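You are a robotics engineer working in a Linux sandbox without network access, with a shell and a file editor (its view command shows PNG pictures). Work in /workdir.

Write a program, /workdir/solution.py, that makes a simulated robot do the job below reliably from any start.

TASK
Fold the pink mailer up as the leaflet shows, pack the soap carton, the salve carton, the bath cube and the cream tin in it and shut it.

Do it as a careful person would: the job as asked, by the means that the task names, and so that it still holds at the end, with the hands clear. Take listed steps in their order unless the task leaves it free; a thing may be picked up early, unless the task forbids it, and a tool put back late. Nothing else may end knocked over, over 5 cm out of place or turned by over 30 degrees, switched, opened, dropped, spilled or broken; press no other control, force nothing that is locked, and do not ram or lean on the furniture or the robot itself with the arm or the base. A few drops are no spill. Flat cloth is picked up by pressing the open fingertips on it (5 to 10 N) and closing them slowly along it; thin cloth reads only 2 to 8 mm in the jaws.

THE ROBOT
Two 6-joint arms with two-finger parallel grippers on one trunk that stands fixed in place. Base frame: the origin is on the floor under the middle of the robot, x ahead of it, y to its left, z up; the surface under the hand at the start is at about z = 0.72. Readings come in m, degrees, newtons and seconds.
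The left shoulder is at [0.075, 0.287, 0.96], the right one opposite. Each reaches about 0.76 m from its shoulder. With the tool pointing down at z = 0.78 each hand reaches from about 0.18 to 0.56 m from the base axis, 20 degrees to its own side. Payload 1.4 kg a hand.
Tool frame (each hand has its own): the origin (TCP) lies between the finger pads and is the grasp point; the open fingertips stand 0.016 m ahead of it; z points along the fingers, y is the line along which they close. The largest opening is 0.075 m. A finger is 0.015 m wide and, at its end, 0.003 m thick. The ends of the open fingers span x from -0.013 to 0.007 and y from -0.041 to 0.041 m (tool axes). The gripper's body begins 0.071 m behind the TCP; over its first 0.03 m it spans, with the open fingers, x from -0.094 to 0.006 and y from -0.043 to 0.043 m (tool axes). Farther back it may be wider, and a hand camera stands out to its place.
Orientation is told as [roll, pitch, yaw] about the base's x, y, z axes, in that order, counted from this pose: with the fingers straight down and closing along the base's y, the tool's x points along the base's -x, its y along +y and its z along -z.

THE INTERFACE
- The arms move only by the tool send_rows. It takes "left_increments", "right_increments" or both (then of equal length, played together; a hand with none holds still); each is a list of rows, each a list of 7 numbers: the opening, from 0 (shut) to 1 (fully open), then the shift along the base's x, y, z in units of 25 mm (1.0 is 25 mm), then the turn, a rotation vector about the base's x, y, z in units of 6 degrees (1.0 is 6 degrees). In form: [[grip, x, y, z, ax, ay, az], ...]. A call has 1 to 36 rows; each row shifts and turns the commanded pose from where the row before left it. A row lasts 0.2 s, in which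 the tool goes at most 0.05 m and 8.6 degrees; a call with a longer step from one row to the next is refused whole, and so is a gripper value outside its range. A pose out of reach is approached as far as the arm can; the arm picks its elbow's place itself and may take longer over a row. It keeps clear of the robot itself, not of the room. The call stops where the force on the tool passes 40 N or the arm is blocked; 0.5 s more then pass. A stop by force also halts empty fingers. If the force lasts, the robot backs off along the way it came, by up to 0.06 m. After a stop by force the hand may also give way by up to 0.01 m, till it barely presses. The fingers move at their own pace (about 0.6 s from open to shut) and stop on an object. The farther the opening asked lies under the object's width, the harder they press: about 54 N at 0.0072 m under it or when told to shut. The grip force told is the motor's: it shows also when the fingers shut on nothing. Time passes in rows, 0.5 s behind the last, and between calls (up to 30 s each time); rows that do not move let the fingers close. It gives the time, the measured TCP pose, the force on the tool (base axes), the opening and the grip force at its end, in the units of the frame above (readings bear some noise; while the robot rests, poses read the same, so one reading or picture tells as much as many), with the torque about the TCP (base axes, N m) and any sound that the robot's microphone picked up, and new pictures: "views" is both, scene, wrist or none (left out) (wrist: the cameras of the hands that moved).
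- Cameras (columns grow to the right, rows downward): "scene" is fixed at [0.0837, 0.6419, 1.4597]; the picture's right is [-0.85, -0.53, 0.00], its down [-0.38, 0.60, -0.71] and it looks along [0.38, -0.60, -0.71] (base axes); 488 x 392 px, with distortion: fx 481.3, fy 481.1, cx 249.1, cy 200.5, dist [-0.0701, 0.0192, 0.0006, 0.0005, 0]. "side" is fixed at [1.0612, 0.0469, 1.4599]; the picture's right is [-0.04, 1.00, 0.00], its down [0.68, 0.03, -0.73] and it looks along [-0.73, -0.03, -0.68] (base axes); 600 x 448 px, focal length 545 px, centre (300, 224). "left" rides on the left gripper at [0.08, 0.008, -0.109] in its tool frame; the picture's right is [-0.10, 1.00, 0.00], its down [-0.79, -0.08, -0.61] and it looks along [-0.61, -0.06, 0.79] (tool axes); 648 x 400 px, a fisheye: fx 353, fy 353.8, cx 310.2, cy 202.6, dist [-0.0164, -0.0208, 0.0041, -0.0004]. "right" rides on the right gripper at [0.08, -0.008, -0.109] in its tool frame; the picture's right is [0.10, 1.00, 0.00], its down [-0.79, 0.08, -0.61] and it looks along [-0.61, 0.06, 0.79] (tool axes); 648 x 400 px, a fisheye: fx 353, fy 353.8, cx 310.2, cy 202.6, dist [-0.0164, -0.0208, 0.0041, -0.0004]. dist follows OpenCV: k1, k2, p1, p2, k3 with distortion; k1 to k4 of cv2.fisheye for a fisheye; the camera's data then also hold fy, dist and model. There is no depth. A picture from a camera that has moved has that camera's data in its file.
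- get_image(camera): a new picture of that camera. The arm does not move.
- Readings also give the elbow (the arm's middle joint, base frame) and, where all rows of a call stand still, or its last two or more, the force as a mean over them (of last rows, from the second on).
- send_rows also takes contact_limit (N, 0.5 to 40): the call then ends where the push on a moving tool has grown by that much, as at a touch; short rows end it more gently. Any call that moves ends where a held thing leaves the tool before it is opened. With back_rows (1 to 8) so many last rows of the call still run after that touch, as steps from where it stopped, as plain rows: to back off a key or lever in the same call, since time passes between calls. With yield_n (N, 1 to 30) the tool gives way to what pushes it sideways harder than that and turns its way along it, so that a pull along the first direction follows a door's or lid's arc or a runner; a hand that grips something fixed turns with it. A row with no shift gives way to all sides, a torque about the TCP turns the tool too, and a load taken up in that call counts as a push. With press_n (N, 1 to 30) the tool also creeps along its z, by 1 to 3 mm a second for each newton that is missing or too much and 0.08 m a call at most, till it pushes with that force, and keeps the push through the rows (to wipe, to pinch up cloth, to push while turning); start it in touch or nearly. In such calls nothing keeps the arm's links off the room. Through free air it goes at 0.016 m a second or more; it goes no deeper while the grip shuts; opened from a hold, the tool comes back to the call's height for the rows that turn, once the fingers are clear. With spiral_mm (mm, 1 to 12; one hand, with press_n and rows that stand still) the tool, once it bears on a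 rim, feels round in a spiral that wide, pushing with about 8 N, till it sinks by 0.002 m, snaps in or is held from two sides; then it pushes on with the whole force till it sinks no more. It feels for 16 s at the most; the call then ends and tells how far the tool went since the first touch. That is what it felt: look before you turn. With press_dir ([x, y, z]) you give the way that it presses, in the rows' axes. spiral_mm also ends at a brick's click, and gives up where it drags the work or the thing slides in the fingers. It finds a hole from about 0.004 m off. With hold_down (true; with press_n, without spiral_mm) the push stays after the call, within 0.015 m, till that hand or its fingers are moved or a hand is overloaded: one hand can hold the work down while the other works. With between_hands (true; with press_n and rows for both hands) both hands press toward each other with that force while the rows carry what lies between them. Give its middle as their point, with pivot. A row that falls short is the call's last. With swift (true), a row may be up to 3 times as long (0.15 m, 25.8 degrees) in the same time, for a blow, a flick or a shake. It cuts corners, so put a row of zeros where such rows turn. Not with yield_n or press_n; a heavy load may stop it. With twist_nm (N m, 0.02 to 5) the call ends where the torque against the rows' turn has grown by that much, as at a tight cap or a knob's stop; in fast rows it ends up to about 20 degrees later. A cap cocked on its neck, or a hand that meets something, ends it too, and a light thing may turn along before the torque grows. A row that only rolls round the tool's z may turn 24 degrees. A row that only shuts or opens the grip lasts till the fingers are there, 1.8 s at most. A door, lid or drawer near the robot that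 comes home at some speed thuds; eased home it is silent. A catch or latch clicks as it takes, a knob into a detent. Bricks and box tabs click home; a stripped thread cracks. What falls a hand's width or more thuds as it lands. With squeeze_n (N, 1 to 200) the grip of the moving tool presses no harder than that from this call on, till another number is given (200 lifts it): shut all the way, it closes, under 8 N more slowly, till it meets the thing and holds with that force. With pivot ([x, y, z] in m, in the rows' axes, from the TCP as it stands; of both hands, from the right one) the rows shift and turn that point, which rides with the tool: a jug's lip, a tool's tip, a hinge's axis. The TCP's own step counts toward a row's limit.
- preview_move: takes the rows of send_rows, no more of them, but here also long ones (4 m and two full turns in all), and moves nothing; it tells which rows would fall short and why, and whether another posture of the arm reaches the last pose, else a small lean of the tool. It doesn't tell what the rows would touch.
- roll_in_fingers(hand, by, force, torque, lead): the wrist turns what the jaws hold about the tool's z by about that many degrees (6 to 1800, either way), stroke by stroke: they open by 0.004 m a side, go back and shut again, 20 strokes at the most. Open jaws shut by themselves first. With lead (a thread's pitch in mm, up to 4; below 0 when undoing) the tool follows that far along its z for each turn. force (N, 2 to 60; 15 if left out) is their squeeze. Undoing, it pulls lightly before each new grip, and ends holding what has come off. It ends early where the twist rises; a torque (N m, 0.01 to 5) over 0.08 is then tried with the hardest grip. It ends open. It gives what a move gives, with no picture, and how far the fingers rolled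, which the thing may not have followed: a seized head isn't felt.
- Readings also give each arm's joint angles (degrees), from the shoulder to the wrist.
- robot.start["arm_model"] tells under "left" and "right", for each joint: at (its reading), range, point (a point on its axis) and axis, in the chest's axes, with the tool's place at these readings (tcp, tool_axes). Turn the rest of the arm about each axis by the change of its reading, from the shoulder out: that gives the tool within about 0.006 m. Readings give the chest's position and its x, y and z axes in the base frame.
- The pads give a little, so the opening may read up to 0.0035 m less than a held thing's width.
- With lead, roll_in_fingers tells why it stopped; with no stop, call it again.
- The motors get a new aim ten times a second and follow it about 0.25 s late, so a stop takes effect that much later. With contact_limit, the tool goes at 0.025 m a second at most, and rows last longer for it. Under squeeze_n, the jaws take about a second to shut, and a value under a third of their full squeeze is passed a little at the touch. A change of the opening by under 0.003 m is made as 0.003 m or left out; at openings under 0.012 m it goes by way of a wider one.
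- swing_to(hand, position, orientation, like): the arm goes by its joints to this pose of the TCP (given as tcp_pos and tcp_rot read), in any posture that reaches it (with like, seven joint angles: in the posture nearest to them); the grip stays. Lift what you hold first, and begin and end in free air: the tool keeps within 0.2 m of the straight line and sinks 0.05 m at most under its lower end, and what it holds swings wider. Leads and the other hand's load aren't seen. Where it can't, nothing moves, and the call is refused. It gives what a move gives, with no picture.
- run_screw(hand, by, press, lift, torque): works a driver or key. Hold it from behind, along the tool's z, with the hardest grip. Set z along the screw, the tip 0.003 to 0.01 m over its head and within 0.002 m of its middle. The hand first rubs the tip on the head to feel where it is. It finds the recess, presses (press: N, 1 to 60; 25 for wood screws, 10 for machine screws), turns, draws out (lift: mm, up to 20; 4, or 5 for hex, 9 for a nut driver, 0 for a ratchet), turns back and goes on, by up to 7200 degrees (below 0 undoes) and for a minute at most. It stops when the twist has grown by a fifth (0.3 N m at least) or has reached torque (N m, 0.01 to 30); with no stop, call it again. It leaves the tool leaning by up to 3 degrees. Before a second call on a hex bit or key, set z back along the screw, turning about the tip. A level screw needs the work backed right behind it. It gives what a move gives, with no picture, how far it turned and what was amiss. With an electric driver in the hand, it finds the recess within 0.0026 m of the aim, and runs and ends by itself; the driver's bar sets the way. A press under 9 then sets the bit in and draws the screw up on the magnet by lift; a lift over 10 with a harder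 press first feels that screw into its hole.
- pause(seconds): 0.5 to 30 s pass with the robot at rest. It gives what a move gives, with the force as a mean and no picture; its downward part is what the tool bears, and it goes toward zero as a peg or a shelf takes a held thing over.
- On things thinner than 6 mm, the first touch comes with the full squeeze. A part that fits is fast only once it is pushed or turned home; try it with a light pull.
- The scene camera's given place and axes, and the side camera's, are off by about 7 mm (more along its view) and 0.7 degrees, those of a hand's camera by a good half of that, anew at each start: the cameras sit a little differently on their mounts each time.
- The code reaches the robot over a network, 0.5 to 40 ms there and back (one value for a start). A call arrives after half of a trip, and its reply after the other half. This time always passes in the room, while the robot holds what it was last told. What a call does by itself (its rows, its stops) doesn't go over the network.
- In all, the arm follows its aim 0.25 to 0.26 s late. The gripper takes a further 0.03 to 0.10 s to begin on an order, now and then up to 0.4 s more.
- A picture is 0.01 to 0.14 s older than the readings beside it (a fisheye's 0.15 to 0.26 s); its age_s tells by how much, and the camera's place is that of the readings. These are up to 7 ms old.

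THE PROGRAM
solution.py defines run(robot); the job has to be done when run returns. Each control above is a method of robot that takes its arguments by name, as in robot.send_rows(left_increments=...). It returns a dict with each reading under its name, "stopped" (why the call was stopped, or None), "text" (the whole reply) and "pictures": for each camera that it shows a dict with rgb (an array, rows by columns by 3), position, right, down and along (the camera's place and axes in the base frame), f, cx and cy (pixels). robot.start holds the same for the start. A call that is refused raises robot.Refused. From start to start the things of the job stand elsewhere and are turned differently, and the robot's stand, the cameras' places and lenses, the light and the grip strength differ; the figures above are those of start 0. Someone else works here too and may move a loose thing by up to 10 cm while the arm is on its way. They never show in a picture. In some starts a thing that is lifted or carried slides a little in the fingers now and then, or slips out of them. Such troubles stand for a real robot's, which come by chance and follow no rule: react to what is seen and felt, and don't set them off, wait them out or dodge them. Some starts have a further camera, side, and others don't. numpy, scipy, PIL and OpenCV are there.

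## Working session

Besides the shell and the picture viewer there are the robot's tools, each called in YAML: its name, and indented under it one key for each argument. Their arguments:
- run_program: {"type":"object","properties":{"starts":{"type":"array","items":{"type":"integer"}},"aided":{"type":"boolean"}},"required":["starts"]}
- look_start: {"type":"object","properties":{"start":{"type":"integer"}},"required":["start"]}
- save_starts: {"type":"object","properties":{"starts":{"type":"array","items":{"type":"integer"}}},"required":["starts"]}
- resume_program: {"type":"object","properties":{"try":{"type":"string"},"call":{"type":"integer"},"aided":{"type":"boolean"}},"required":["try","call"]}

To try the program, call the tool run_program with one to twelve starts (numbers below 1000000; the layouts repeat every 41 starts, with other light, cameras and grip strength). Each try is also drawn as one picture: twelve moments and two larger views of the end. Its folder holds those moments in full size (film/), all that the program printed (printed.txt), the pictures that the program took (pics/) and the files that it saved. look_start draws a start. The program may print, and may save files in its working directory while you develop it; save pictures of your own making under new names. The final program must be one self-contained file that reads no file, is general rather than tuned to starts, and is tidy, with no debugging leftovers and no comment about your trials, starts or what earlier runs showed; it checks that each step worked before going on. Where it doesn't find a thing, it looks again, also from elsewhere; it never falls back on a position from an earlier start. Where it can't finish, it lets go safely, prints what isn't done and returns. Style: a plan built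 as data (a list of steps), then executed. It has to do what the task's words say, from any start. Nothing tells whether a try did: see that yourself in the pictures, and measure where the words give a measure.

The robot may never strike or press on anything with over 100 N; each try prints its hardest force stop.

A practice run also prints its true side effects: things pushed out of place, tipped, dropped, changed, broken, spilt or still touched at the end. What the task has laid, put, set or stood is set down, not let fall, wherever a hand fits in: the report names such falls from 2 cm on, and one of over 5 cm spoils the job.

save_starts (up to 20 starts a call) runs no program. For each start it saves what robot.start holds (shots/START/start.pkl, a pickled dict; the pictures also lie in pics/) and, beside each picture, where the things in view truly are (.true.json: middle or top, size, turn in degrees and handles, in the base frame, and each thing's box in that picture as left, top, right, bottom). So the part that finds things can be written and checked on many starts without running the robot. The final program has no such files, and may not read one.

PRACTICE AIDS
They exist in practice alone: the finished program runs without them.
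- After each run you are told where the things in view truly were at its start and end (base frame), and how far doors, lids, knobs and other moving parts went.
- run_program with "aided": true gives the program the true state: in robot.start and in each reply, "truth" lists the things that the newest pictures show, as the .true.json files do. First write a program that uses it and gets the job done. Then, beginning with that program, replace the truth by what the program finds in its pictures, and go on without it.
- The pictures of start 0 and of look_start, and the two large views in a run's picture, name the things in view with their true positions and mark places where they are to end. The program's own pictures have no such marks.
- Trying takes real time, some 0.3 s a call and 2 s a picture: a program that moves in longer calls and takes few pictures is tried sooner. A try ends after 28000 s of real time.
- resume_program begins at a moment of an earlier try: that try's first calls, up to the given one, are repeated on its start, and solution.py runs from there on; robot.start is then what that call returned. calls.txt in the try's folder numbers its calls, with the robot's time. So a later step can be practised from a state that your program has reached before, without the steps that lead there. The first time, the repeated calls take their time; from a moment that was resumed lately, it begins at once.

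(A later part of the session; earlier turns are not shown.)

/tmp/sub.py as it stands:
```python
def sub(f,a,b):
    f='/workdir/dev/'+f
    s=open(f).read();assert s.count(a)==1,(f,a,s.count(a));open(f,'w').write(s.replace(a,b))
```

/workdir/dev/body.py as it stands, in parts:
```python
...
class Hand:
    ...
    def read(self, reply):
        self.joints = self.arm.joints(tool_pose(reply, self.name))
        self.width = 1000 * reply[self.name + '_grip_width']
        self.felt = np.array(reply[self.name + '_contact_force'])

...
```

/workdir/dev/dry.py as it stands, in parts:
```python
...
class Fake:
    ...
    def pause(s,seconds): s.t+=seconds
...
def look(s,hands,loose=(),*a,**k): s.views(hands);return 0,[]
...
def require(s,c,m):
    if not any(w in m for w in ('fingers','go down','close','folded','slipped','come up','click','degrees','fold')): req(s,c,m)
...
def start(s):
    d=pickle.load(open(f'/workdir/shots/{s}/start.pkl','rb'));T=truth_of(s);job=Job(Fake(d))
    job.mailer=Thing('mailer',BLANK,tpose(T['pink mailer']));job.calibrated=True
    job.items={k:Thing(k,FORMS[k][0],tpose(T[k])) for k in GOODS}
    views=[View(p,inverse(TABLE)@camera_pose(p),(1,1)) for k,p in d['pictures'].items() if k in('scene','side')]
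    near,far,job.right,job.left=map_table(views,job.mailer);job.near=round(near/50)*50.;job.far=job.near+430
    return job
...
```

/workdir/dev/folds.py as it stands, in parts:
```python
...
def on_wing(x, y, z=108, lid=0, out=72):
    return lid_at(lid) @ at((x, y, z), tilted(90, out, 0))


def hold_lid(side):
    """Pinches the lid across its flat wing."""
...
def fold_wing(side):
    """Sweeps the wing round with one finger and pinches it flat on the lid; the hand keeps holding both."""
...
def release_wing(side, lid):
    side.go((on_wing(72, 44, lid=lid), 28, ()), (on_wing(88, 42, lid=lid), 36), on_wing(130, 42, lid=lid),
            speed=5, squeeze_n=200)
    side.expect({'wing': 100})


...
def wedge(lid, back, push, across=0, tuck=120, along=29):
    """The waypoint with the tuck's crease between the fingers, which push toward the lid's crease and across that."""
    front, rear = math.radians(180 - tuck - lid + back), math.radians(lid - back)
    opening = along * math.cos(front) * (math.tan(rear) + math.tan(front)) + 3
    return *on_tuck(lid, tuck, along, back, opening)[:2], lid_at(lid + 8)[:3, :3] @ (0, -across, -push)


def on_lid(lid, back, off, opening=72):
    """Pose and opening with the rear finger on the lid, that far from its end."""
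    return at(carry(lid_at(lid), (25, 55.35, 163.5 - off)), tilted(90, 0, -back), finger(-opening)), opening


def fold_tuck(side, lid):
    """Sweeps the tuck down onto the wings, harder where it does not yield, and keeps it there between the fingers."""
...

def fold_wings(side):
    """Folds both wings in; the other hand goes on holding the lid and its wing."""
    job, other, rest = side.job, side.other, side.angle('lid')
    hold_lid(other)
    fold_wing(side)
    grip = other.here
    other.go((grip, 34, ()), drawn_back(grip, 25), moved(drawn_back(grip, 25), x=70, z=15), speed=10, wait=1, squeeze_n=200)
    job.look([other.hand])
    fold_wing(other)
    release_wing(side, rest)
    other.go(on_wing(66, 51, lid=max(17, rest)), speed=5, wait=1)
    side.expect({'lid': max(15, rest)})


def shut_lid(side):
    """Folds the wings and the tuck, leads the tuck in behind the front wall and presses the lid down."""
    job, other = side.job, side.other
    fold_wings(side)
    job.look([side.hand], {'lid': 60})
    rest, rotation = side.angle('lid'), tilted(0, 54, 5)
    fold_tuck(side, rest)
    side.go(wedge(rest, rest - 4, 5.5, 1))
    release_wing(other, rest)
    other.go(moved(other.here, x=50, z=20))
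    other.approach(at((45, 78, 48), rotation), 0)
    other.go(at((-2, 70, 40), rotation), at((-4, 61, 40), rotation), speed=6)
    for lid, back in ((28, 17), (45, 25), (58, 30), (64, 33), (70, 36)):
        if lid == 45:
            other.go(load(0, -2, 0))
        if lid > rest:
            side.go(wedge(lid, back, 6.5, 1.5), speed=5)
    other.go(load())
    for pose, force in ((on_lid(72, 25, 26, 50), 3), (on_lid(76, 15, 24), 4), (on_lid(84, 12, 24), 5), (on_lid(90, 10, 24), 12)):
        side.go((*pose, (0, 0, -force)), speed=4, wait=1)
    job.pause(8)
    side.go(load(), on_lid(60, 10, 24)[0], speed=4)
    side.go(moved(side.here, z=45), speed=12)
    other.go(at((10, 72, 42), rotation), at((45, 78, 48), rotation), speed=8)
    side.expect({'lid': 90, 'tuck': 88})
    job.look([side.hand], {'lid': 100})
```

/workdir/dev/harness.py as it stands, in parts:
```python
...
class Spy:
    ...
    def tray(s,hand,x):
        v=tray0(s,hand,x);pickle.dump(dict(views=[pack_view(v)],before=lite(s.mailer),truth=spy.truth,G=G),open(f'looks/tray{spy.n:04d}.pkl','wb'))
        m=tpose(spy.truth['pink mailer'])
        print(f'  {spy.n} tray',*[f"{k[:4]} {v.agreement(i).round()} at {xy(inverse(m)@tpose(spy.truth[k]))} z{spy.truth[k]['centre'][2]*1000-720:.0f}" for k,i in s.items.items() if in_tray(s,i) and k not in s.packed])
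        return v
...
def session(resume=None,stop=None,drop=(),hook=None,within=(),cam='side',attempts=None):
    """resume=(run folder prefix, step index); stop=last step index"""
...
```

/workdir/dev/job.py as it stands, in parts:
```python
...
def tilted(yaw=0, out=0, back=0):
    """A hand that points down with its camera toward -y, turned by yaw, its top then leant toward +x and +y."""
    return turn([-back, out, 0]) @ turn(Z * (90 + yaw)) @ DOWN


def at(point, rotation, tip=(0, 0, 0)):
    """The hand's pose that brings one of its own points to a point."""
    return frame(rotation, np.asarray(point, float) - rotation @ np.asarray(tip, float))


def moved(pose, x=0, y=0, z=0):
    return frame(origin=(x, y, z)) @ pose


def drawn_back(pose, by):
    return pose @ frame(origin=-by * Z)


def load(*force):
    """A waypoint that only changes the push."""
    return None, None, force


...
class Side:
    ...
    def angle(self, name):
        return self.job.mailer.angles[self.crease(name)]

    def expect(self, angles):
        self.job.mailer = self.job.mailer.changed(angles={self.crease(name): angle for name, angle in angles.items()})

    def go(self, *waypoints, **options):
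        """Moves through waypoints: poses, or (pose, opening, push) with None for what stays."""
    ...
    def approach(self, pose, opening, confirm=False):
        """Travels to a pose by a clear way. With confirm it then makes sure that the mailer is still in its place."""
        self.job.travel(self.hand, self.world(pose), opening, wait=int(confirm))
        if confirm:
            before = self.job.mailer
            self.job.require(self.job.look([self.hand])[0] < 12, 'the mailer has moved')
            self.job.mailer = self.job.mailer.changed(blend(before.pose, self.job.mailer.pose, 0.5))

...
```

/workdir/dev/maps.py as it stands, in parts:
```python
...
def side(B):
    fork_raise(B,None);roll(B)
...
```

```bash
cd /workdir/dev; cat > /tmp/e.py <<'E'
exec(open('/tmp/sub.py').read())
s=open('/workdir/dev/folds.py').read()
i=s.index('def fold_wings(side):')
s=s[:i]+'''def fold_wings(side):
    """Folds both wings in; the other hand goes on holding the lid and its wing."""
    job, other, rest = side.job, side.other, side.angle('lid')
    first = other.angle('wing') < 30
    if first:
        hold_lid(other)
        fold_wing(side)
        grip = other.here
        other.go((grip, 34, ()), drawn_back(grip, 25), moved(drawn_back(grip, 25), x=70, z=15),
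                 speed=10, wait=1, squeeze_n=200)
        job.look([other.hand])
    fold_wing(other)
    if first:
        release_wing(side, rest)
    other.go(on_wing(66, 51, lid=max(17, rest)), speed=5, wait=1)
    side.expect({'lid': max(15, rest)})


BACKSTOP = tilted(0, 54, 5)


def lead_tuck_in(side):
    """Folds the tuck and leads it in behind the front wall, while the other hand backs the tray."""
    other = side.other
    side.job.look([side.hand], {'lid': 60})
    rest = side.angle('lid')
    fold_tuck(side, rest)
    side.go(wedge(rest, rest - 4, 5.5, 1))
    release_wing(other, rest)
    other.go(moved(other.here, x=50, z=20))
    other.approach(at((45, 78, 48), BACKSTOP), 0)
    other.go(at((-2, 70, 40), BACKSTOP), at((-4, 61, 40), BACKSTOP), speed=6)
    for lid, back in ((28, 17), (45, 25), (58, 30), (64, 33), (70, 36)):
        if lid == 45:
            other.go(load(0, -2, 0))
        if lid > rest:
            side.go(wedge(lid, back, 6.5, 1.5), speed=5)
    other.go(load())
    side.go((*on_lid(72, 25, 26, 50), (0, 0, -3)), (*on_lid(76, 15, 24), (0, 0, -4)), speed=4, wait=1)


def shut_lid(side):
    """Folds the wings and the tuck in, unless they are in, and presses the lid down."""
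    job, other, ajar = side.job, side.other, side.angle('lid') > 68
    if ajar:
        side.approach(*on_lid(side.angle('lid') - 18, 12, 24))
    else:
        job.require(side.angle('lid') < 35, 'the lid is too far down for the tuck to be folded')
        fold_wings(side)
        lead_tuck_in(side)
    for lid, force in ((84, 5), (90, 12)):
        side.go((*on_lid(lid, 11, 24), (0, 0, -force)), speed=4, wait=1)
    job.pause(25 if ajar else 8)
    side.go(load(), on_lid(60, 10, 24)[0], speed=4)
    side.go(moved(side.here, z=45), speed=12)
    if not ajar:
        other.go(at((10, 72, 42), BACKSTOP), at((45, 78, 48), BACKSTOP), speed=8)
    side.expect({'lid': 90, 'tuck': 88})
    job.look([side.hand], {'lid': 100})
'''
open('/workdir/dev/folds.py','w').write(s)
E
python3 /tmp/e.py; (python3 dry.py 7 24 & python3 dry.py 3 1; wait)
```

```text
3 [449. 122. -95.] 300.0 [382.  74. -64.]l [ 372.   85. -118.]l [424. -20. -92.]l 0 D Aso 1 D 2 Asa Acr D 3 4 5 6 7 8 9 10 11 12 | t 926 n 325 p 194 cpu 37
7 [474. 115. -64.] 350.0 [398.  74. -64.]l [ 382.  105. -115.]l [424. -20. -92.]l 0 D 1 D 2 Asa Acr D 3 4 5 6 7 8 9 10 11 12 | t 917 n 316 p 191 cpu 45
1 [411. 108. -66.] 300.0 [400.  74. -66.]l [ 380.   97. -116.]l [424. -20. -92.]l 0 Aso D 1 D 2 Asa Acr D 3 4 5 6 7 8 9 10 11 12 | t 919 n 324 p 190 cpu 50
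24 [267.  30. -66.] 200.0 [298.  -3. -82.]l [ 382.  105. -115.]l [416. -32. -94.]l 0 Asa D 1 D 2 Acr D 3 4 5 6 7 8 9 10 11 12 | t 928 n 319 p 191 cpu 48
```

```bash
cd /workdir; cat > solution.py <<'E'
import sys; sys.path.insert(0,'/workdir/dev')
from harness import *
def run(robot):
    odd=int(round(robot.start['left_tcp_pos'][0]*1e4))%2
    session(attempts=2,within=dict(press_tabs=36,gather=12,fold_tuck=12,lead_tuck_in=12,shut_lid=12,fold_wings=0),cam='side',drop=('side',) if odd else ())(robot)
E
python3 - <<'E'
import pickle
for s in (1,4,6,8,10,11,14,15,7,24,30,37):
    d=pickle.load(open(f'/workdir/shots/{s}/start.pkl','rb'));print(s,int(round(d['left_tcp_pos'][0]*1e4))%2,end='; ')
E
```

```text
1 1; 4 0; 6 1; 8 1; 10 1; 11 1; 14 1; 15 0; 7 0; 24 0; 30 1; 37 0; 
```

run_program:
  starts: [1,4,6,8,10,11,14,15,7,24,30,37]
  aided: true

```text
start 1: the program ran to its end; ended at 1117 s after 569 calls; force stops 0; side effects: none; picture: runs/122_start1/film.png
truly, at the start (base frame, m): pink mailer middle [0.411, 0.108, 0.721], turned -66.0 degrees; soap carton middle [0.356, 0.364, 0.73], turned -94.0 degrees; pink mailer inside top [0.414, 0.11, 0.723], turned -66.0 degrees; salve carton middle [0.358, -0.276, 0.73], turned -113.0 degrees; bath cube middle [0.449, 0.401, 0.731], turned -98.0 degrees; cream tin middle [0.442, -0.233, 0.729], turned -75.0 degrees; pink mailer right front ear middle [0.383, -0.033, 0.721], turned to -0.0 degrees (shut 90.0, open 0.0); pink mailer right outer wall middle [0.462, -0.009, 0.721], turned to -0.0 degrees (shut 90.0, open 0.0); pink mailer right wall top middle [0.475, -0.039, 0.721], turned to 0.0 degrees (shut 90.0, open 0.0); pink mailer front wall middle [0.335, 0.075, 0.721], turned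 to 0.0 degrees (shut 90.0, open 0.0); pink mailer right inner wall middle [0.487, -0.068, 0.721], turned to 0.0 degrees (shut 90.0, open 0.0); pink mailer left front ear middle [0.288, 0.184, 0.721], turned to -0.0 degrees (shut 90.0, open 0.0); pink mailer left outer wall middle [0.36, 0.225, 0.721], turned to -0.0 degrees (shut 90.0, open 0.0); pink mailer left wall top middle [0.347, 0.254, 0.721], turned to 0.0 degrees (shut 90.0, open 0.0); pink mailer left inner wall middle [0.334, 0.284, 0.721], turned to 0.0 degrees (shut 90.0, open 0.0); pink mailer right back ear middle [0.533, 0.032, 0.721], turned to 0.0 degrees (shut 90.0, open 0.0)
truly, at the end (base frame, m): pink mailer middle [0.437, -0.033, 0.721], turned -90.0 degrees; soap carton middle [0.434, 0.01, 0.733], turned 179.0 degrees; pink mailer inside top [0.441, -0.033, 0.723], turned -90.0 degrees; salve carton middle [0.438, -0.032, 0.733], turned -180.0 degrees; bath cube middle [0.458, -0.074, 0.734], turned -91.0 degrees; cream tin middle [0.407, -0.077, 0.732], turned 16.0 degrees; pink mailer left lid wing middle [0.44, 0.049, 0.809], turned to 103.2 degrees (shut 90.0, open 0.0); pink mailer right lid wing middle [0.441, -0.115, 0.809], turned to 103.2 degrees (shut 90.0, open 0.0); pink mailer left wall top middle [0.436, 0.062, 0.779], turned to 94.4 degrees (shut 90.0, open 0.0); pink mailer right wall top middle [0.437, -0.128, 0.779], turned to 93.5 degrees (shut 90.0, open 0.0); pink mailer left outer wall middle [0.436, 0.065, 0.751], turned to 89.5 degrees (shut 90.0, open 0.0); pink mailer right outer wall middle [0.437, -0.132, 0.751], turned to 89.5 degrees (shut 90.0, open 0.0); pink mailer left inner wall middle [0.436, 0.058, 0.75], turned to 84.9 degrees (shut 90.0, open 0.0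); pink mailer right inner wall middle [0.437, -0.124, 0.751], turned to 85.8 degrees (shut 90.0, open 0.0); pink mailer left front ear middle [0.405, 0.062, 0.749], turned to 89.5 degrees (shut 90.0, open 0.0); pink mailer tuck flap middle [0.401, -0.033, 0.854], turned to 69.1 degrees (shut 90.0, open 0.0)
truly, parts that move: pink mailer right front ear turns from 90 (shut) to 0 (open) degrees: -0 at the start, -34.6 to 160.7 on the way, 89.5 at the end; pink mailer right outer wall turns from 90 (shut) to 0 (open) degrees: -0 at the start, -0 to 90.4 on the way, 89.5 at the end; pink mailer right wall top turns from 90 (shut) to 0 (open) degrees: 0 at the start, -0.8 to 106.8 on the way, 93.5 at the end; pink mailer front wall turns from 90 (shut) to 0 (open) degrees: 0 at the start, 0 to 139 on the way, 89.4 at the end; pink mailer right inner wall turns from 90 (shut) to 0 (open) degrees: 0 at the start, 0 to 108.4 on the way, 85.8 at the end; pink mailer left front ear turns from 90 (shut) to 0 (open) degrees: -0 at the start, -1.2 to 160.1 on the way, 89.5 at the end; pink mailer left outer wall turns from 90 (shut) to 0 (open) degrees: -0 at the start, -0.2 to 89.7 on the way, 89.5 at the end; pink mailer left wall top turns from 90 (shut) to 0 (open) degrees: 0 at the start, -0.5 to 106.5 on the way, 94.4 at the end
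shut the lid: a move was stopped: stopped in row 1 (right hand): the held thing left the tool; the commanded pose is now the measured one
shut the lid: the lid is too far down for the tuck to be folded
STOPPED could not shut the lid
end [12] call 569 t 1114 real 2221 cpu 90 pics 204

start 4: the program ran to its end; ended at 1257 s after 693 calls; force stops 0; side effects: none; picture: runs/122_start4/film.png
truly, at the start (base frame, m): pink mailer middle [0.45, 0.028, 0.721], turned -94.0 degrees; soap carton middle [0.372, 0.35, 0.73], turned -73.0 degrees; pink mailer inside top [0.454, 0.028, 0.723], turned -94.0 degrees; salve carton middle [0.362, -0.332, 0.73], turned -71.0 degrees; bath cube middle [0.449, 0.34, 0.731], turned -96.0 degrees; cream tin middle [0.438, -0.304, 0.729], turned -70.0 degrees; pink mailer right front ear middle [0.36, -0.085, 0.721], turned to -0.0 degrees (shut 90.0, open 0.0); pink mailer left front ear middle [0.376, 0.152, 0.721], turned to -0.0 degrees (shut 90.0, open 0.0); pink mailer left inner wall middle [0.463, 0.219, 0.721], turned to 0.0 degrees (shut 90.0, open 0.0); pink mailer left wall top middle [0.461, 0.188, 0.721], turned to 0.0 degrees (shut 90.0, open 0.0); pink mailer left outer wall middle [0.458, 0.155, 0.721], turned to -0.0 degrees (shut 90.0, open 0.0); pink mailer right wall top middle [0.439, -0.131, 0.721], turned to 0.0 degrees (shut 90.0, open 0.0); pink mailer right outer wall middle [0.441, -0.099, 0.721], turned to -0.0 degrees (shut 90.0, open 0.0); pink mailer right inner wall middle [0.437, -0.163, 0.721], turned to 0.0 degrees (shut 90.0, open 0.0); pink mailer front wall middle [0.367, 0.034, 0.721], turned to 0.0 degrees (shut 90.0, open 0.0); pink mailer left back ear middle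 [0.539, 0.141, 0.721], turned to 0.0 degrees (shut 90.0, open 0.0)
truly, at the end (base frame, m): pink mailer middle [0.436, -0.2, 0.721], turned -97.0 degrees; soap carton middle [0.449, -0.207, 0.733], turned 162.0 degrees; pink mailer inside top [0.44, -0.2, 0.723], turned -97.0 degrees; salve carton middle [0.445, -0.24, 0.733], turned -15.0 degrees; bath cube middle [0.453, -0.275, 0.734], turned -97.0 degrees; cream tin middle [0.413, -0.266, 0.732], turned -6.0 degrees; pink mailer right lid wing middle [0.429, -0.282, 0.805], turned to 102.8 degrees (shut 90.0, open 0.0); pink mailer right wall top middle [0.424, -0.294, 0.779], turned to 93.9 degrees (shut 90.0, open 0.0); pink mailer right outer wall middle [0.424, -0.298, 0.751], turned to 89.6 degrees (shut 90.0, open 0.0); pink mailer tuck flap middle [0.412, -0.197, 0.881], turned to -23.6 degrees (shut 90.0, open 0.0); pink mailer right inner wall middle [0.425, -0.291, 0.751], turned to 86.5 degrees (shut 90.0, open 0.0); pink mailer left lid wing middle [0.449, -0.118, 0.805], turned to 102.3 degrees (shut 90.0, open 0.0); pink mailer left wall top middle [0.448, -0.105, 0.779], turned to 93.8 degrees (shut 90.0, open 0.0); pink mailer lid middle [0.455, -0.202, 0.818], turned to 42.6 degrees (shut 90.0, open 0.0); pink mailer left outer wall middle [0.448, -0.102, 0.751], turned to 89.5 degrees (shut 90.0, open 0.0); pink mailer left inner wall middle [0.447, -0.109, 0.751], turned to 85.5 degrees (shut 90.0, open 0.0)
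truly, parts that move: pink mailer right front ear turns from 90 (shut) to 0 (open) degrees: -0 at the start, -1.2 to 161.5 on the way, 89.5 at the end; pink mailer left front ear turns from 90 (shut) to 0 (open) degrees: -0 at the start, -34.8 to 156.8 on the way, 89.5 at the end; pink mailer left inner wall turns from 90 (shut) to 0 (open) degrees: 0 at the start, 0 to 109.1 on the way, 85.5 at the end; pink mailer left wall top turns from 90 (shut) to 0 (open) degrees: 0 at the start, -0.5 to 99.1 on the way, 93.8 at the end; pink mailer left outer wall turns from 90 (shut) to 0 (open) degrees: -0 at the start, -0.1 to 90.4 on the way, 89.5 at the end; pink mailer right wall top turns from 90 (shut) to 0 (open) degrees: 0 at the start, -0.9 to 108.7 on the way, 93.9 at the end; pink mailer right outer wall turns from 90 (shut) to 0 (open) degrees: -0 at the start, -0 to 90.4 on the way, 89.6 at the end; pink mailer right inner wall turns from 90 (shut) to 0 (open) degrees: 0 at the start, 0 to 111.3 on the way, 86.5 at the end
shut the lid: the mailer is not seen well
shut the lid: the salve carton cannot be found
STOPPED could not shut the lid
end [12] call 693 t 1256 real 2482 cpu 115 pics 301

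start 6: the program ran to its end; ended at 1088 s after 569 calls; force stops 0; side effects: none; picture: runs/122_start6/film.png
truly, at the start (base frame, m): pink mailer middle [0.365, 0.001, 0.721], turned -103.0 degrees; soap carton middle [0.292, 0.287, 0.73], turned -97.0 degrees; pink mailer inside top [0.369, 0.0, 0.723], turned -103.0 degrees; salve carton middle [0.301, -0.329, 0.73], turned -85.0 degrees; bath cube middle [0.417, 0.288, 0.731], turned -98.0 degrees; cream tin middle [0.39, -0.329, 0.729], turned -105.0 degrees; pink mailer left front ear middle [0.313, 0.135, 0.721], turned to -0.0 degrees (shut 90.0, open 0.0); pink mailer right front ear middle [0.259, -0.096, 0.721], turned to -0.0 degrees (shut 90.0, open 0.0); pink mailer right outer wall middle [0.336, -0.123, 0.721], turned to -0.0 degrees (shut 90.0, open 0.0); pink mailer right wall top middle [0.329, -0.154, 0.721], turned to 0.0 degrees (shut 90.0, open 0.0); pink mailer left outer wall middle [0.394, 0.126, 0.721], turned to -0.0 degrees (shut 90.0, open 0.0); pink mailer left wall top middle [0.402, 0.157, 0.721], turned to 0.0 degrees (shut 90.0, open 0.0); pink mailer right inner wall middle [0.322, -0.185, 0.721], turned to 0.0 degrees (shut 90.0, open 0.0); pink mailer left inner wall middle [0.409, 0.188, 0.721], turned to 0.0 degrees (shut 90.0, open 0.0); pink mailer front wall middle [0.285, 0.02, 0.721], turned to 0.0 degrees (shut 90.0, open 0.0); pink mailer right back ear middle [0.418, -0.133, 0.721], turned to 0.0 degrees (shut 90.0, open 0.0)
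truly, at the end (base frame, m): pink mailer middle [0.483, -0.034, 0.721], turned -78.0 degrees; soap carton middle [0.479, 0.013, 0.733], turned -171.0 degrees; salve carton middle [0.48, -0.032, 0.733], turned 10.0 degrees; cream tin middle [0.463, -0.081, 0.732], turned -5.0 degrees; pink mailer front wall middle [0.43, -0.045, 0.75], turned to 90.6 degrees (shut 90.0, open 0.0); pink mailer tuck flap middle [0.427, -0.046, 0.834], turned to 49.8 degrees (shut 90.0, open 0.0); pink mailer left lid wing middle [0.463, 0.046, 0.794], turned to 103.1 degrees (shut 90.0, open 0.0); pink mailer left wall top middle [0.463, 0.059, 0.779], turned to 94.4 degrees (shut 90.0, open 0.0); pink mailer left front ear middle [0.434, 0.053, 0.749], turned to 89.5 degrees (shut 90.0, open 0.0); pink mailer left outer wall middle [0.462, 0.062, 0.751], turned to 89.6 degrees (shut 90.0, open 0.0); pink mailer left inner wall middle [0.464, 0.055, 0.75], turned to 84.9 degrees (shut 90.0, open 0.0); pink mailer right lid wing middle [0.498, -0.115, 0.794], turned to 103.0 degrees (shut 90.0, open 0.0); pink mailer right outer wall middle [0.504, -0.13, 0.751], turned to 89.5 degrees (shut 90.0, open 0.0); pink mailer right wall top middle [0.503, -0.127, 0.779], turned to 92.8 degrees (shut 90.0, open 0.0); pink mailer lid middle [0.493, -0.032, 0.81], turned to 53.2 degrees (shut 90.0, open 0.0); pink mailer back wall middle [0.535, -0.023, 0.751], turned to 91.2 degrees (shut 90.0, open 0.0)
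truly, parts that move: pink mailer left front ear turns from 90 (shut) to 0 (open) degrees: -0 at the start, -1.2 to 160.8 on the way, 89.5 at the end; pink mailer right front ear turns from 90 (shut) to 0 (open) degrees: -0 at the start, -35.4 to 161 on the way, 89.5 at the end; pink mailer right outer wall turns from 90 (shut) to 0 (open) degrees: -0 at the start, -0 to 90.4 on the way, 89.5 at the end; pink mailer right wall top turns from 90 (shut) to 0 (open) degrees: 0 at the start, -0.4 to 100.3 on the way, 92.8 at the end; pink mailer left outer wall turns from 90 (shut) to 0 (open) degrees: -0 at the start, -0.2 to 89.8 on the way, 89.6 at the end; pink mailer left wall top turns from 90 (shut) to 0 (open) degrees: 0 at the start, -0.5 to 104.7 on the way, 94.4 at the end; pink mailer right inner wall turns from 90 (shut) to 0 (open) degrees: 0 at the start, 0 to 108.6 on the way, 86.5 at the end; pink mailer left inner wall turns from 90 (shut) to 0 (open) degrees: 0 at the start, 0 to 107.8 on the way, 84.9 at the end
shut the lid: the lid is at 53 degrees
shut the lid: the right hand cannot reach [ 306. -109.   18.]
STOPPED could not shut the lid
end [12] call 569 t 1088 real 2199 cpu 83 pics 208

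start 8: the program ran to its end; ended at 1114 s after 561 calls; force stops 0; side effects: none; picture: runs/122_start8/film.png
truly, at the start (base frame, m): pink mailer middle [0.404, -0.017, 0.721], turned -58.0 degrees; soap carton middle [0.334, 0.333, 0.73], turned -88.0 degrees; pink mailer inside top [0.407, -0.015, 0.723], turned -58.0 degrees; salve carton middle [0.365, -0.279, 0.73], turned -74.0 degrees; bath cube middle [0.453, 0.346, 0.731], turned -101.0 degrees; cream tin middle [0.484, -0.315, 0.729], turned -108.0 degrees; pink mailer left wall top middle [0.32, 0.119, 0.721], turned to 0.0 degrees (shut 90.0, open 0.0); pink mailer left outer wall middle [0.337, 0.091, 0.721], turned to -0.0 degrees (shut 90.0, open 0.0); pink mailer left inner wall middle [0.303, 0.146, 0.721], turned to 0.0 degrees (shut 90.0, open 0.0); pink mailer left front ear middle [0.272, 0.041, 0.721], turned to -0.0 degrees (shut 90.0, open 0.0); pink mailer front wall middle [0.333, -0.061, 0.721], turned to 0.0 degrees (shut 90.0, open 0.0); pink mailer left back ear middle [0.411, 0.127, 0.721], turned to 0.0 degrees (shut 90.0, open 0.0); pink mailer right front ear middle [0.396, -0.161, 0.721], turned to -0.0 degrees (shut 90.0, open 0.0); pink mailer right outer wall middle [0.471, -0.126, 0.721], turned to -0.0 degrees (shut 90.0, open 0.0); pink mailer back wall middle [0.475, 0.026, 0.721], turned to -0.0 degrees (shut 90.0, open 0.0); pink mailer left lid wing middle [0.488, 0.161, 0.721], turned to 0.0 degrees (shut 90.0, open 0.0)
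truly, at the end (base frame, m): pink mailer right wall top middle [0.414, -0.124, 0.779], turned to 92.9 degrees (shut 90.0, open 0.0); pink mailer right outer wall middle [0.414, -0.127, 0.751], turned to 89.5 degrees (shut 90.0, open 0.0); pink mailer right inner wall middle [0.414, -0.12, 0.751], turned to 86.4 degrees (shut 90.0, open 0.0); pink mailer right lid wing middle [0.415, -0.111, 0.757], turned to 103.3 degrees (shut 90.0, open 0.0); pink mailer left wall top middle [0.415, 0.066, 0.779], turned to 94.3 degrees (shut 90.0, open 0.0); pink mailer left outer wall middle [0.415, 0.07, 0.751], turned to 89.5 degrees (shut 90.0, open 0.0); pink mailer left inner wall middle [0.415, 0.063, 0.751], turned to 85.0 degrees (shut 90.0, open 0.0); pink mailer lid middle [0.415, -0.029, 0.777], turned to 91.4 degrees (shut 90.0, open 0.0); pink mailer back wall middle [0.468, -0.029, 0.751], turned to 91.1 degrees (shut 90.0, open 0.0); pink mailer front wall middle [0.36, -0.028, 0.75], turned to 89.3 degrees (shut 90.0, open 0.0); mailer leaflet middle [0.82, 0.02, 0.853], turned -90.0 degrees
truly, parts that move: pink mailer left wall top turns from 90 (shut) to 0 (open) degrees: 0 at the start, -0.5 to 99.1 on the way, 94.3 at the end; pink mailer left outer wall turns from 90 (shut) to 0 (open) degrees: -0 at the start, -0.1 to 90.4 on the way, 89.5 at the end; pink mailer left inner wall turns from 90 (shut) to 0 (open) degrees: 0 at the start, 0 to 108.6 on the way, 85 at the end; pink mailer left front ear turns from 90 (shut) to 0 (open) degrees: -0 at the start, -1.2 to 157.3 on the way, 89.5 at the end; pink mailer front wall turns from 90 (shut) to 0 (open) degrees: 0 at the start, 0 to 138.6 on the way, 89.3 at the end; pink mailer left back ear turns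 from 90 (shut) to 0 (open) degrees: 0 at the start, -29.7 to 154 on the way, 89.5 at the end; pink mailer right front ear turns from 90 (shut) to 0 (open) degrees: -0 at the start, -34.6 to 161.8 on the way, 89.5 at the end; pink mailer right outer wall turns from 90 (shut) to 0 (open) degrees: -0 at the start, -0 to 90.3 on the way, 89.5 at the end
end [13] call 561 t 1114 real 2145 cpu 80 pics 211

start 10: the program ran to its end; ended at 1074 s after 552 calls; force stops 0; side effects: none; picture: runs/122_start10/film.png
truly, at the start (base frame, m): pink mailer middle [0.376, 0.042, 0.721], turned -102.0 degrees; soap carton middle [0.31, 0.365, 0.73], turned -88.0 degrees; pink mailer inside top [0.38, 0.041, 0.723], turned -102.0 degrees; salve carton middle [0.317, -0.282, 0.73], turned -102.0 degrees; bath cube middle [0.395, 0.403, 0.731], turned -96.0 degrees; cream tin middle [0.404, -0.231, 0.729], turned -82.0 degrees; pink mailer right wall top middle [0.344, -0.114, 0.721], turned to 0.0 degrees (shut 90.0, open 0.0); pink mailer right outer wall middle [0.35, -0.083, 0.721], turned to -0.0 degrees (shut 90.0, open 0.0); pink mailer left inner wall middle [0.414, 0.23, 0.721], turned to 0.0 degrees (shut 90.0, open 0.0); pink mailer right inner wall middle [0.337, -0.145, 0.721], turned to 0.0 degrees (shut 90.0, open 0.0); pink mailer left wall top middle [0.408, 0.199, 0.721], turned to 0.0 degrees (shut 90.0, open 0.0); pink mailer right front ear middle [0.272, -0.058, 0.721], turned to -0.0 degrees (shut 90.0, open 0.0); pink mailer left outer wall middle [0.401, 0.167, 0.721], turned to -0.0 degrees (shut 90.0, open 0.0); pink mailer left front ear middle [0.32, 0.175, 0.721], turned to -0.0 degrees (shut 90.0, open 0.0); pink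 mailer right back ear middle [0.432, -0.09, 0.721], turned to 0.0 degrees (shut 90.0, open 0.0); pink mailer left back ear middle [0.479, 0.142, 0.721], turned to 0.0 degrees (shut 90.0, open 0.0)
truly, at the end (base frame, m): pink mailer middle [0.421, -0.023, 0.721], turned -95.0 degrees; pink mailer left wall top middle [0.43, 0.072, 0.779], turned to 94.3 degrees (shut 90.0, open 0.0); pink mailer right wall top middle [0.413, -0.118, 0.779], turned to 92.9 degrees (shut 90.0, open 0.0); pink mailer left outer wall middle [0.43, 0.075, 0.751], turned to 89.5 degrees (shut 90.0, open 0.0); pink mailer left inner wall middle [0.429, 0.068, 0.751], turned to 85.0 degrees (shut 90.0, open 0.0); pink mailer right outer wall middle [0.412, -0.121, 0.751], turned to 89.5 degrees (shut 90.0, open 0.0); pink mailer left lid wing middle [0.429, 0.059, 0.757], turned to 103.3 degrees (shut 90.0, open 0.0); pink mailer right inner wall middle [0.413, -0.114, 0.751], turned to 86.4 degrees (shut 90.0, open 0.0); pink mailer right lid wing middle [0.414, -0.105, 0.757], turned to 103.2 degrees (shut 90.0, open 0.0); pink mailer lid middle [0.421, -0.023, 0.777], turned to 91.2 degrees (shut 90.0, open 0.0); pink mailer front wall middle [0.367, -0.018, 0.75], turned to 89.1 degrees (shut 90.0, open 0.0); pink mailer back wall middle [0.474, -0.028, 0.751], turned to 91.3 degrees (shut 90.0, open 0.0); mailer leaflet middle [0.77, 0.07, 0.853], turned -90.0 degrees
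truly, parts that move: pink mailer right wall top turns from 90 (shut) to 0 (open) degrees: 0 at the start, -1.3 to 99.2 on the way, 92.9 at the end; pink mailer right outer wall turns from 90 (shut) to 0 (open) degrees: -0 at the start, -0.2 to 90.4 on the way, 89.5 at the end; pink mailer left inner wall turns from 90 (shut) to 0 (open) degrees: 0 at the start, 0 to 107.8 on the way, 85 at the end; pink mailer right inner wall turns from 90 (shut) to 0 (open) degrees: 0 at the start, 0 to 111.1 on the way, 86.4 at the end; pink mailer left wall top turns from 90 (shut) to 0 (open) degrees: 0 at the start, -0.4 to 103.3 on the way, 94.3 at the end; pink mailer right front ear turns from 90 (shut) to 0 (open) degrees: -0 at the start, -1.2 to 162.1 on the way, 89.5 at the end; pink mailer left outer wall turns from 90 (shut) to 0 (open) degrees: -0 at the start, -0 to 90.4 on the way, 89.5 at the end; pink mailer left front ear turns from 90 (shut) to 0 (open) degrees: -0 at the start, -35.2 to 156.9 on the way, 89.5 at the end
raise the back wall: a move was stopped: out of reach
end [13] call 552 t 1074 real 2132 cpu 85 pics 204

start 11: the program ran to its end; ended at 1096 s after 577 calls; force stops 0; side effects: none; picture: runs/122_start11/film.png
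truly, at the start (base frame, m): pink mailer middle [0.382, -0.051, 0.721], turned -71.0 degrees; soap carton middle [0.296, 0.251, 0.73], turned -67.0 degrees; pink mailer inside top [0.386, -0.05, 0.723], turned -71.0 degrees; salve carton middle [0.306, -0.38, 0.73], turned -92.0 degrees; bath cube middle [0.407, 0.289, 0.731], turned -86.0 degrees; cream tin middle [0.417, -0.34, 0.729], turned -71.0 degrees; pink mailer left wall top middle [0.329, 0.1, 0.721], turned to 0.0 degrees (shut 90.0, open 0.0); pink mailer left inner wall middle [0.319, 0.129, 0.721], turned to 0.0 degrees (shut 90.0, open 0.0); pink mailer left outer wall middle [0.34, 0.069, 0.721], turned to -0.0 degrees (shut 90.0, open 0.0); pink mailer left front ear middle [0.266, 0.033, 0.721], turned to -0.0 degrees (shut 90.0, open 0.0); pink mailer left back ear middle [0.42, 0.088, 0.721], turned to 0.0 degrees (shut 90.0, open 0.0); pink mailer right front ear middle [0.345, -0.19, 0.721], turned to -0.0 degrees (shut 90.0, open 0.0); pink mailer front wall middle [0.304, -0.079, 0.721], turned to 0.0 degrees (shut 90.0, open 0.0); pink mailer right outer wall middle [0.425, -0.172, 0.721], turned to -0.0 degrees (shut 90.0, open 0.0); pink mailer left lid wing middle [0.502, 0.106, 0.721], turned to 0.0 degrees (shut 90.0, open 0.0); pink mailer right wall top middle [0.435, -0.202, 0.721], turned to 0.0 degrees (shut 90.0, open 0.0)
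truly, at the end (base frame, m): pink mailer left wall top middle [0.42, 0.043, 0.779], turned to 93.7 degrees (shut 90.0, open 0.0); pink mailer right wall top middle [0.407, -0.147, 0.779], turned to 93.0 degrees (shut 90.0, open 0.0); pink mailer left outer wall middle [0.42, 0.046, 0.751], turned to 89.5 degrees (shut 90.0, open 0.0); pink mailer right outer wall middle [0.406, -0.151, 0.751], turned to 89.5 degrees (shut 90.0, open 0.0); pink mailer left inner wall middle [0.42, 0.039, 0.751], turned to 85.6 degrees (shut 90.0, open 0.0); pink mailer left lid wing middle [0.42, 0.03, 0.757], turned to 103.3 degrees (shut 90.0, open 0.0); pink mailer right inner wall middle [0.407, -0.143, 0.751], turned to 86.3 degrees (shut 90.0, open 0.0); pink mailer right lid wing middle [0.408, -0.134, 0.757], turned to 103.3 degrees (shut 90.0, open 0.0); pink mailer lid middle [0.413, -0.052, 0.777], turned to 91.2 degrees (shut 90.0, open 0.0); pink mailer front wall middle [0.359, -0.049, 0.75], turned to 89.1 degrees (shut 90.0, open 0.0); pink mailer back wall middle [0.466, -0.056, 0.751], turned to 91.3 degrees (shut 90.0, open 0.0); mailer leaflet middle [0.77, -0.03, 0.853], turned -90.0 degrees
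truly, parts that move: pink mailer left wall top turns from 90 (shut) to 0 (open) degrees: 0 at the start, -0.4 to 99.3 on the way, 93.7 at the end; pink mailer left inner wall turns from 90 (shut) to 0 (open) degrees: 0 at the start, 0 to 109.8 on the way, 85.6 at the end; pink mailer left outer wall turns from 90 (shut) to 0 (open) degrees: -0 at the start, -0.1 to 90.4 on the way, 89.5 at the end; pink mailer left front ear turns from 90 (shut) to 0 (open) degrees: -0 at the start, -1.2 to 156.5 on the way, 89.5 at the end; pink mailer left back ear turns from 90 (shut) to 0 (open) degrees: 0 at the start, -29 to 152.6 on the way, 89.5 at the end; pink mailer right front ear turns from 90 (shut) to 0 (open) degrees: -0 at the start, -35 to 161.5 on the way, 89.5 at the end; pink mailer front wall turns from 90 (shut) to 0 (open) degrees: 0 at the start, -0.1 to 139.2 on the way, 89.1 at the end; pink mailer right outer wall turns from 90 (shut) to 0 (open) degrees: -0 at the start, -0 to 90.4 on the way, 89.5 at the end
end [13] call 577 t 1096 real 2136 cpu 80 pics 215

start 14: the program ran to its end; ended at 103 s after 61 calls; force stops 0; side effects: none; picture: runs/122_start14/film.png
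truly, at the start (base frame, m): pink mailer middle [0.309, 0.187, 0.721], turned -117.0 degrees; soap carton middle [0.329, 0.464, 0.73], turned -97.0 degrees; pink mailer inside top [0.312, 0.185, 0.723], turned -117.0 degrees; salve carton middle [0.314, -0.183, 0.73], turned -59.0 degrees; bath cube middle [0.411, 0.458, 0.731], turned -108.0 degrees; cream tin middle [0.39, -0.192, 0.729], turned -78.0 degrees; pink mailer right inner wall middle [0.223, 0.016, 0.721], turned to 0.0 degrees (shut 90.0, open 0.0); pink mailer right wall top middle [0.237, 0.044, 0.721], turned to 0.0 degrees (shut 90.0, open 0.0); pink mailer right back ear middle [0.329, 0.045, 0.721], turned to 0.0 degrees (shut 90.0, open 0.0); pink mailer right outer wall middle [0.252, 0.073, 0.721], turned to -0.0 degrees (shut 90.0, open 0.0); pink mailer left front ear middle [0.289, 0.33, 0.721], turned to -0.0 degrees (shut 90.0, open 0.0); pink mailer front wall middle [0.235, 0.224, 0.721], turned to 0.0 degrees (shut 90.0, open 0.0); pink mailer right lid wing middle [0.408, 0.016, 0.721], turned to 0.0 degrees (shut 90.0, open 0.0); pink mailer left outer wall middle [0.366, 0.301, 0.721], turned to -0.0 degrees (shut 90.0, open 0.0); pink mailer right front ear middle [0.183, 0.118, 0.721], turned to -0.0 degrees (shut 90.0, open 0.0); pink mailer left wall top middle [0.38, 0.33, 0.721], turned to 0.0 degrees (shut 90.0, open 0.0)
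truly, at the end (base frame, m): pink mailer middle [0.309, 0.187, 0.721], turned -117.0 degrees; soap carton middle [0.329, 0.464, 0.73], turned -97.0 degrees; pink mailer inside top [0.312, 0.185, 0.723], turned -117.0 degrees; salve carton middle [0.314, -0.183, 0.73], turned -59.0 degrees; bath cube middle [0.411, 0.458, 0.731], turned -108.0 degrees; cream tin middle [0.39, -0.192, 0.729], turned -78.0 degrees; pink mailer right inner wall middle [0.223, 0.016, 0.721], turned to 0.0 degrees (shut 90.0, open 0.0); pink mailer right back ear middle [0.329, 0.045, 0.721], turned to 0.0 degrees (shut 90.0, open 0.0); pink mailer right wall top middle [0.237, 0.044, 0.721], turned to 0.0 degrees (shut 90.0, open 0.0); pink mailer right outer wall middle [0.252, 0.073, 0.721], turned to -0.0 degrees (shut 90.0, open 0.0); pink mailer right lid wing middle [0.408, 0.016, 0.721], turned to 0.0 degrees (shut 90.0, open 0.0); pink mailer right front ear middle [0.183, 0.118, 0.721], turned to -0.0 degrees (shut 90.0, open 0.0); pink mailer back wall middle [0.383, 0.15, 0.721], turned to -0.0 degrees (shut 90.0, open 0.0); pink mailer lid middle [0.456, 0.114, 0.721], turned to -0.0 degrees (shut 90.0, open 0.0); pink mailer tuck flap middle [0.525, 0.079, 0.721], turned to -0.0 degrees (shut 90.0, open 0.0); pink mailer front wall middle [0.235, 0.224, 0.721], turned to 0.0 degrees (shut 90.0, open 0.0)
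truly, parts that move: pink mailer right inner wall turns from 90 (shut) to 0 (open) degrees: 0 at the start, 0 to 0 on the way, 0 at the end; pink mailer right wall top turns from 90 (shut) to 0 (open) degrees: 0 at the start, 0 to 0 on the way, 0 at the end; pink mailer right back ear turns from 90 (shut) to 0 (open) degrees: 0 at the start, 0 to 0 on the way, 0 at the end; pink mailer right outer wall turns from 90 (shut) to 0 (open) degrees: -0 at the start, -0 to -0 on the way, -0 at the end; pink mailer left front ear turns from 90 (shut) to 0 (open) degrees: -0 at the start, -0 to -0 on the way, -0 at the end; pink mailer front wall turns from 90 (shut) to 0 (open) degrees: 0 at the start, 0 to 0 on the way, 0 at the end; pink mailer right lid wing turns from 90 (shut) to 0 (open) degrees: 0 at the start, 0 to 0 on the way, 0 at the end; pink mailer left outer wall turns from 90 (shut) to 0 (open) degrees: -0 at the start, -0 to -0 on the way, -0 at the end
look round: there is no place for the left hand to watch from
look round: there is no place for the left hand to watch from
STOPPED could not find the mailer and the goods
end [0] call 61 t 103 real 126 cpu 9 pics 27

start 15: the program ran to its end; ended at 1151 s after 638 calls; force stops 0; side effects: none; picture: runs/122_start15/film.png
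truly, at the start (base frame, m): pink mailer middle [0.461, -0.124, 0.721], turned -56.0 degrees; soap carton middle [0.408, 0.273, 0.73], turned -72.0 degrees; pink mailer inside top [0.465, -0.121, 0.723], turned -56.0 degrees; salve carton middle [0.402, -0.324, 0.73], turned -110.0 degrees; bath cube middle [0.502, 0.289, 0.731], turned -88.0 degrees; cream tin middle [0.529, -0.369, 0.729], turned -100.0 degrees; pink mailer front wall middle [0.393, -0.17, 0.721], turned to 0.0 degrees (shut 90.0, open 0.0); pink mailer left inner wall middle [0.355, 0.035, 0.721], turned to 0.0 degrees (shut 90.0, open 0.0); pink mailer left wall top middle [0.372, 0.009, 0.721], turned to 0.0 degrees (shut 90.0, open 0.0); pink mailer right front ear middle [0.459, -0.268, 0.721], turned to -0.0 degrees (shut 90.0, open 0.0); pink mailer left front ear middle [0.327, -0.071, 0.721], turned to -0.0 degrees (shut 90.0, open 0.0); pink mailer left outer wall middle [0.39, -0.018, 0.721], turned to -0.0 degrees (shut 90.0, open 0.0); pink mailer right outer wall middle [0.532, -0.23, 0.721], turned to -0.0 degrees (shut 90.0, open 0.0); pink mailer right wall top middle [0.55, -0.257, 0.721], turned to 0.0 degrees (shut 90.0, open 0.0); pink mailer left back ear middle [0.463, 0.02, 0.721], turned to 0.0 degrees (shut 90.0, open 0.0); pink mailer back wall middle [0.53, -0.077, 0.721], turned to -0.0 degrees (shut 90.0, open 0.0)
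truly, at the end (base frame, m): pink mailer right wall top middle [0.409, -0.125, 0.779], turned to 92.8 degrees (shut 90.0, open 0.0); pink mailer left wall top middle [0.419, 0.066, 0.779], turned to 94.6 degrees (shut 90.0, open 0.0); pink mailer right outer wall middle [0.409, -0.128, 0.751], turned to 89.5 degrees (shut 90.0, open 0.0); pink mailer right inner wall middle [0.409, -0.121, 0.751], turned to 86.5 degrees (shut 90.0, open 0.0); pink mailer right lid wing middle [0.41, -0.112, 0.757], turned to 103.2 degrees (shut 90.0, open 0.0); pink mailer left outer wall middle [0.419, 0.069, 0.751], turned to 89.5 degrees (shut 90.0, open 0.0); pink mailer left inner wall middle [0.419, 0.062, 0.75], turned to 84.7 degrees (shut 90.0, open 0.0); pink mailer left lid wing middle [0.419, 0.052, 0.757], turned to 103.3 degrees (shut 90.0, open 0.0); pink mailer lid middle [0.414, -0.03, 0.777], turned to 91.3 degrees (shut 90.0, open 0.0); pink mailer front wall middle [0.36, -0.027, 0.75], turned to 89.2 degrees (shut 90.0, open 0.0); pink mailer back wall middle [0.467, -0.032, 0.751], turned to 91.2 degrees (shut 90.0, open 0.0)
truly, parts that move: pink mailer front wall turns from 90 (shut) to 0 (open) degrees: 0 at the start, -0.5 to 139.4 on the way, 89.2 at the end; pink mailer left inner wall turns from 90 (shut) to 0 (open) degrees: 0 at the start, 0 to 108.1 on the way, 84.7 at the end; pink mailer left wall top turns from 90 (shut) to 0 (open) degrees: 0 at the start, -0.5 to 101.5 on the way, 94.6 at the end; pink mailer right front ear turns from 90 (shut) to 0 (open) degrees: -0 at the start, -34 to 160.7 on the way, 89.5 at the end; pink mailer left front ear turns from 90 (shut) to 0 (open) degrees: -0 at the start, -1.2 to 157.2 on the way, 89.5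 at the end; pink mailer left outer wall turns from 90 (shut) to 0 (open) degrees: -0 at the start, -0 to 90.3 on the way, 89.5 at the end; pink mailer right outer wall turns from 90 (shut) to 0 (open) degrees: -0 at the start, -0 to 90.2 on the way, 89.5 at the end; pink mailer right wall top turns from 90 (shut) to 0 (open) degrees: 0 at the start, -0.5 to 98.7 on the way, 92.8 at the end
end [13] call 638 t 1150 real 2257 cpu 94 pics 275

start 7: the program ran to its end; ended at 1132 s after 585 calls; force stops 0; side effects: none; picture: runs/122_start7/film.png
truly, at the start (base frame, m): pink mailer middle [0.474, 0.115, 0.721], turned -64.0 degrees; soap carton middle [0.397, 0.42, 0.73], turned -113.0 degrees; pink mailer inside top [0.478, 0.117, 0.723], turned -64.0 degrees; salve carton middle [0.392, -0.218, 0.73], turned -79.0 degrees; bath cube middle [0.515, 0.434, 0.731], turned -96.0 degrees; cream tin middle [0.526, -0.19, 0.729], turned -105.0 degrees; pink mailer front wall middle [0.399, 0.079, 0.721], turned to 0.0 degrees (shut 90.0, open 0.0); pink mailer right front ear middle [0.452, -0.027, 0.721], turned to -0.0 degrees (shut 90.0, open 0.0); pink mailer left front ear middle [0.349, 0.187, 0.721], turned to -0.0 degrees (shut 90.0, open 0.0); pink mailer left outer wall middle [0.419, 0.23, 0.721], turned to -0.0 degrees (shut 90.0, open 0.0); pink mailer left wall top middle [0.405, 0.259, 0.721], turned to 0.0 degrees (shut 90.0, open 0.0); pink mailer left inner wall middle [0.391, 0.288, 0.721], turned to 0.0 degrees (shut 90.0, open 0.0); pink mailer right outer wall middle [0.529, 0.0, 0.721], turned to -0.0 degrees (shut 90.0, open 0.0); pink mailer right wall top middle [0.543, -0.029, 0.721], turned to 0.0 degrees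 (shut 90.0, open 0.0); pink mailer right inner wall middle [0.557, -0.058, 0.721], turned to 0.0 degrees (shut 90.0, open 0.0); pink mailer left back ear middle [0.497, 0.257, 0.721], turned to 0.0 degrees (shut 90.0, open 0.0)
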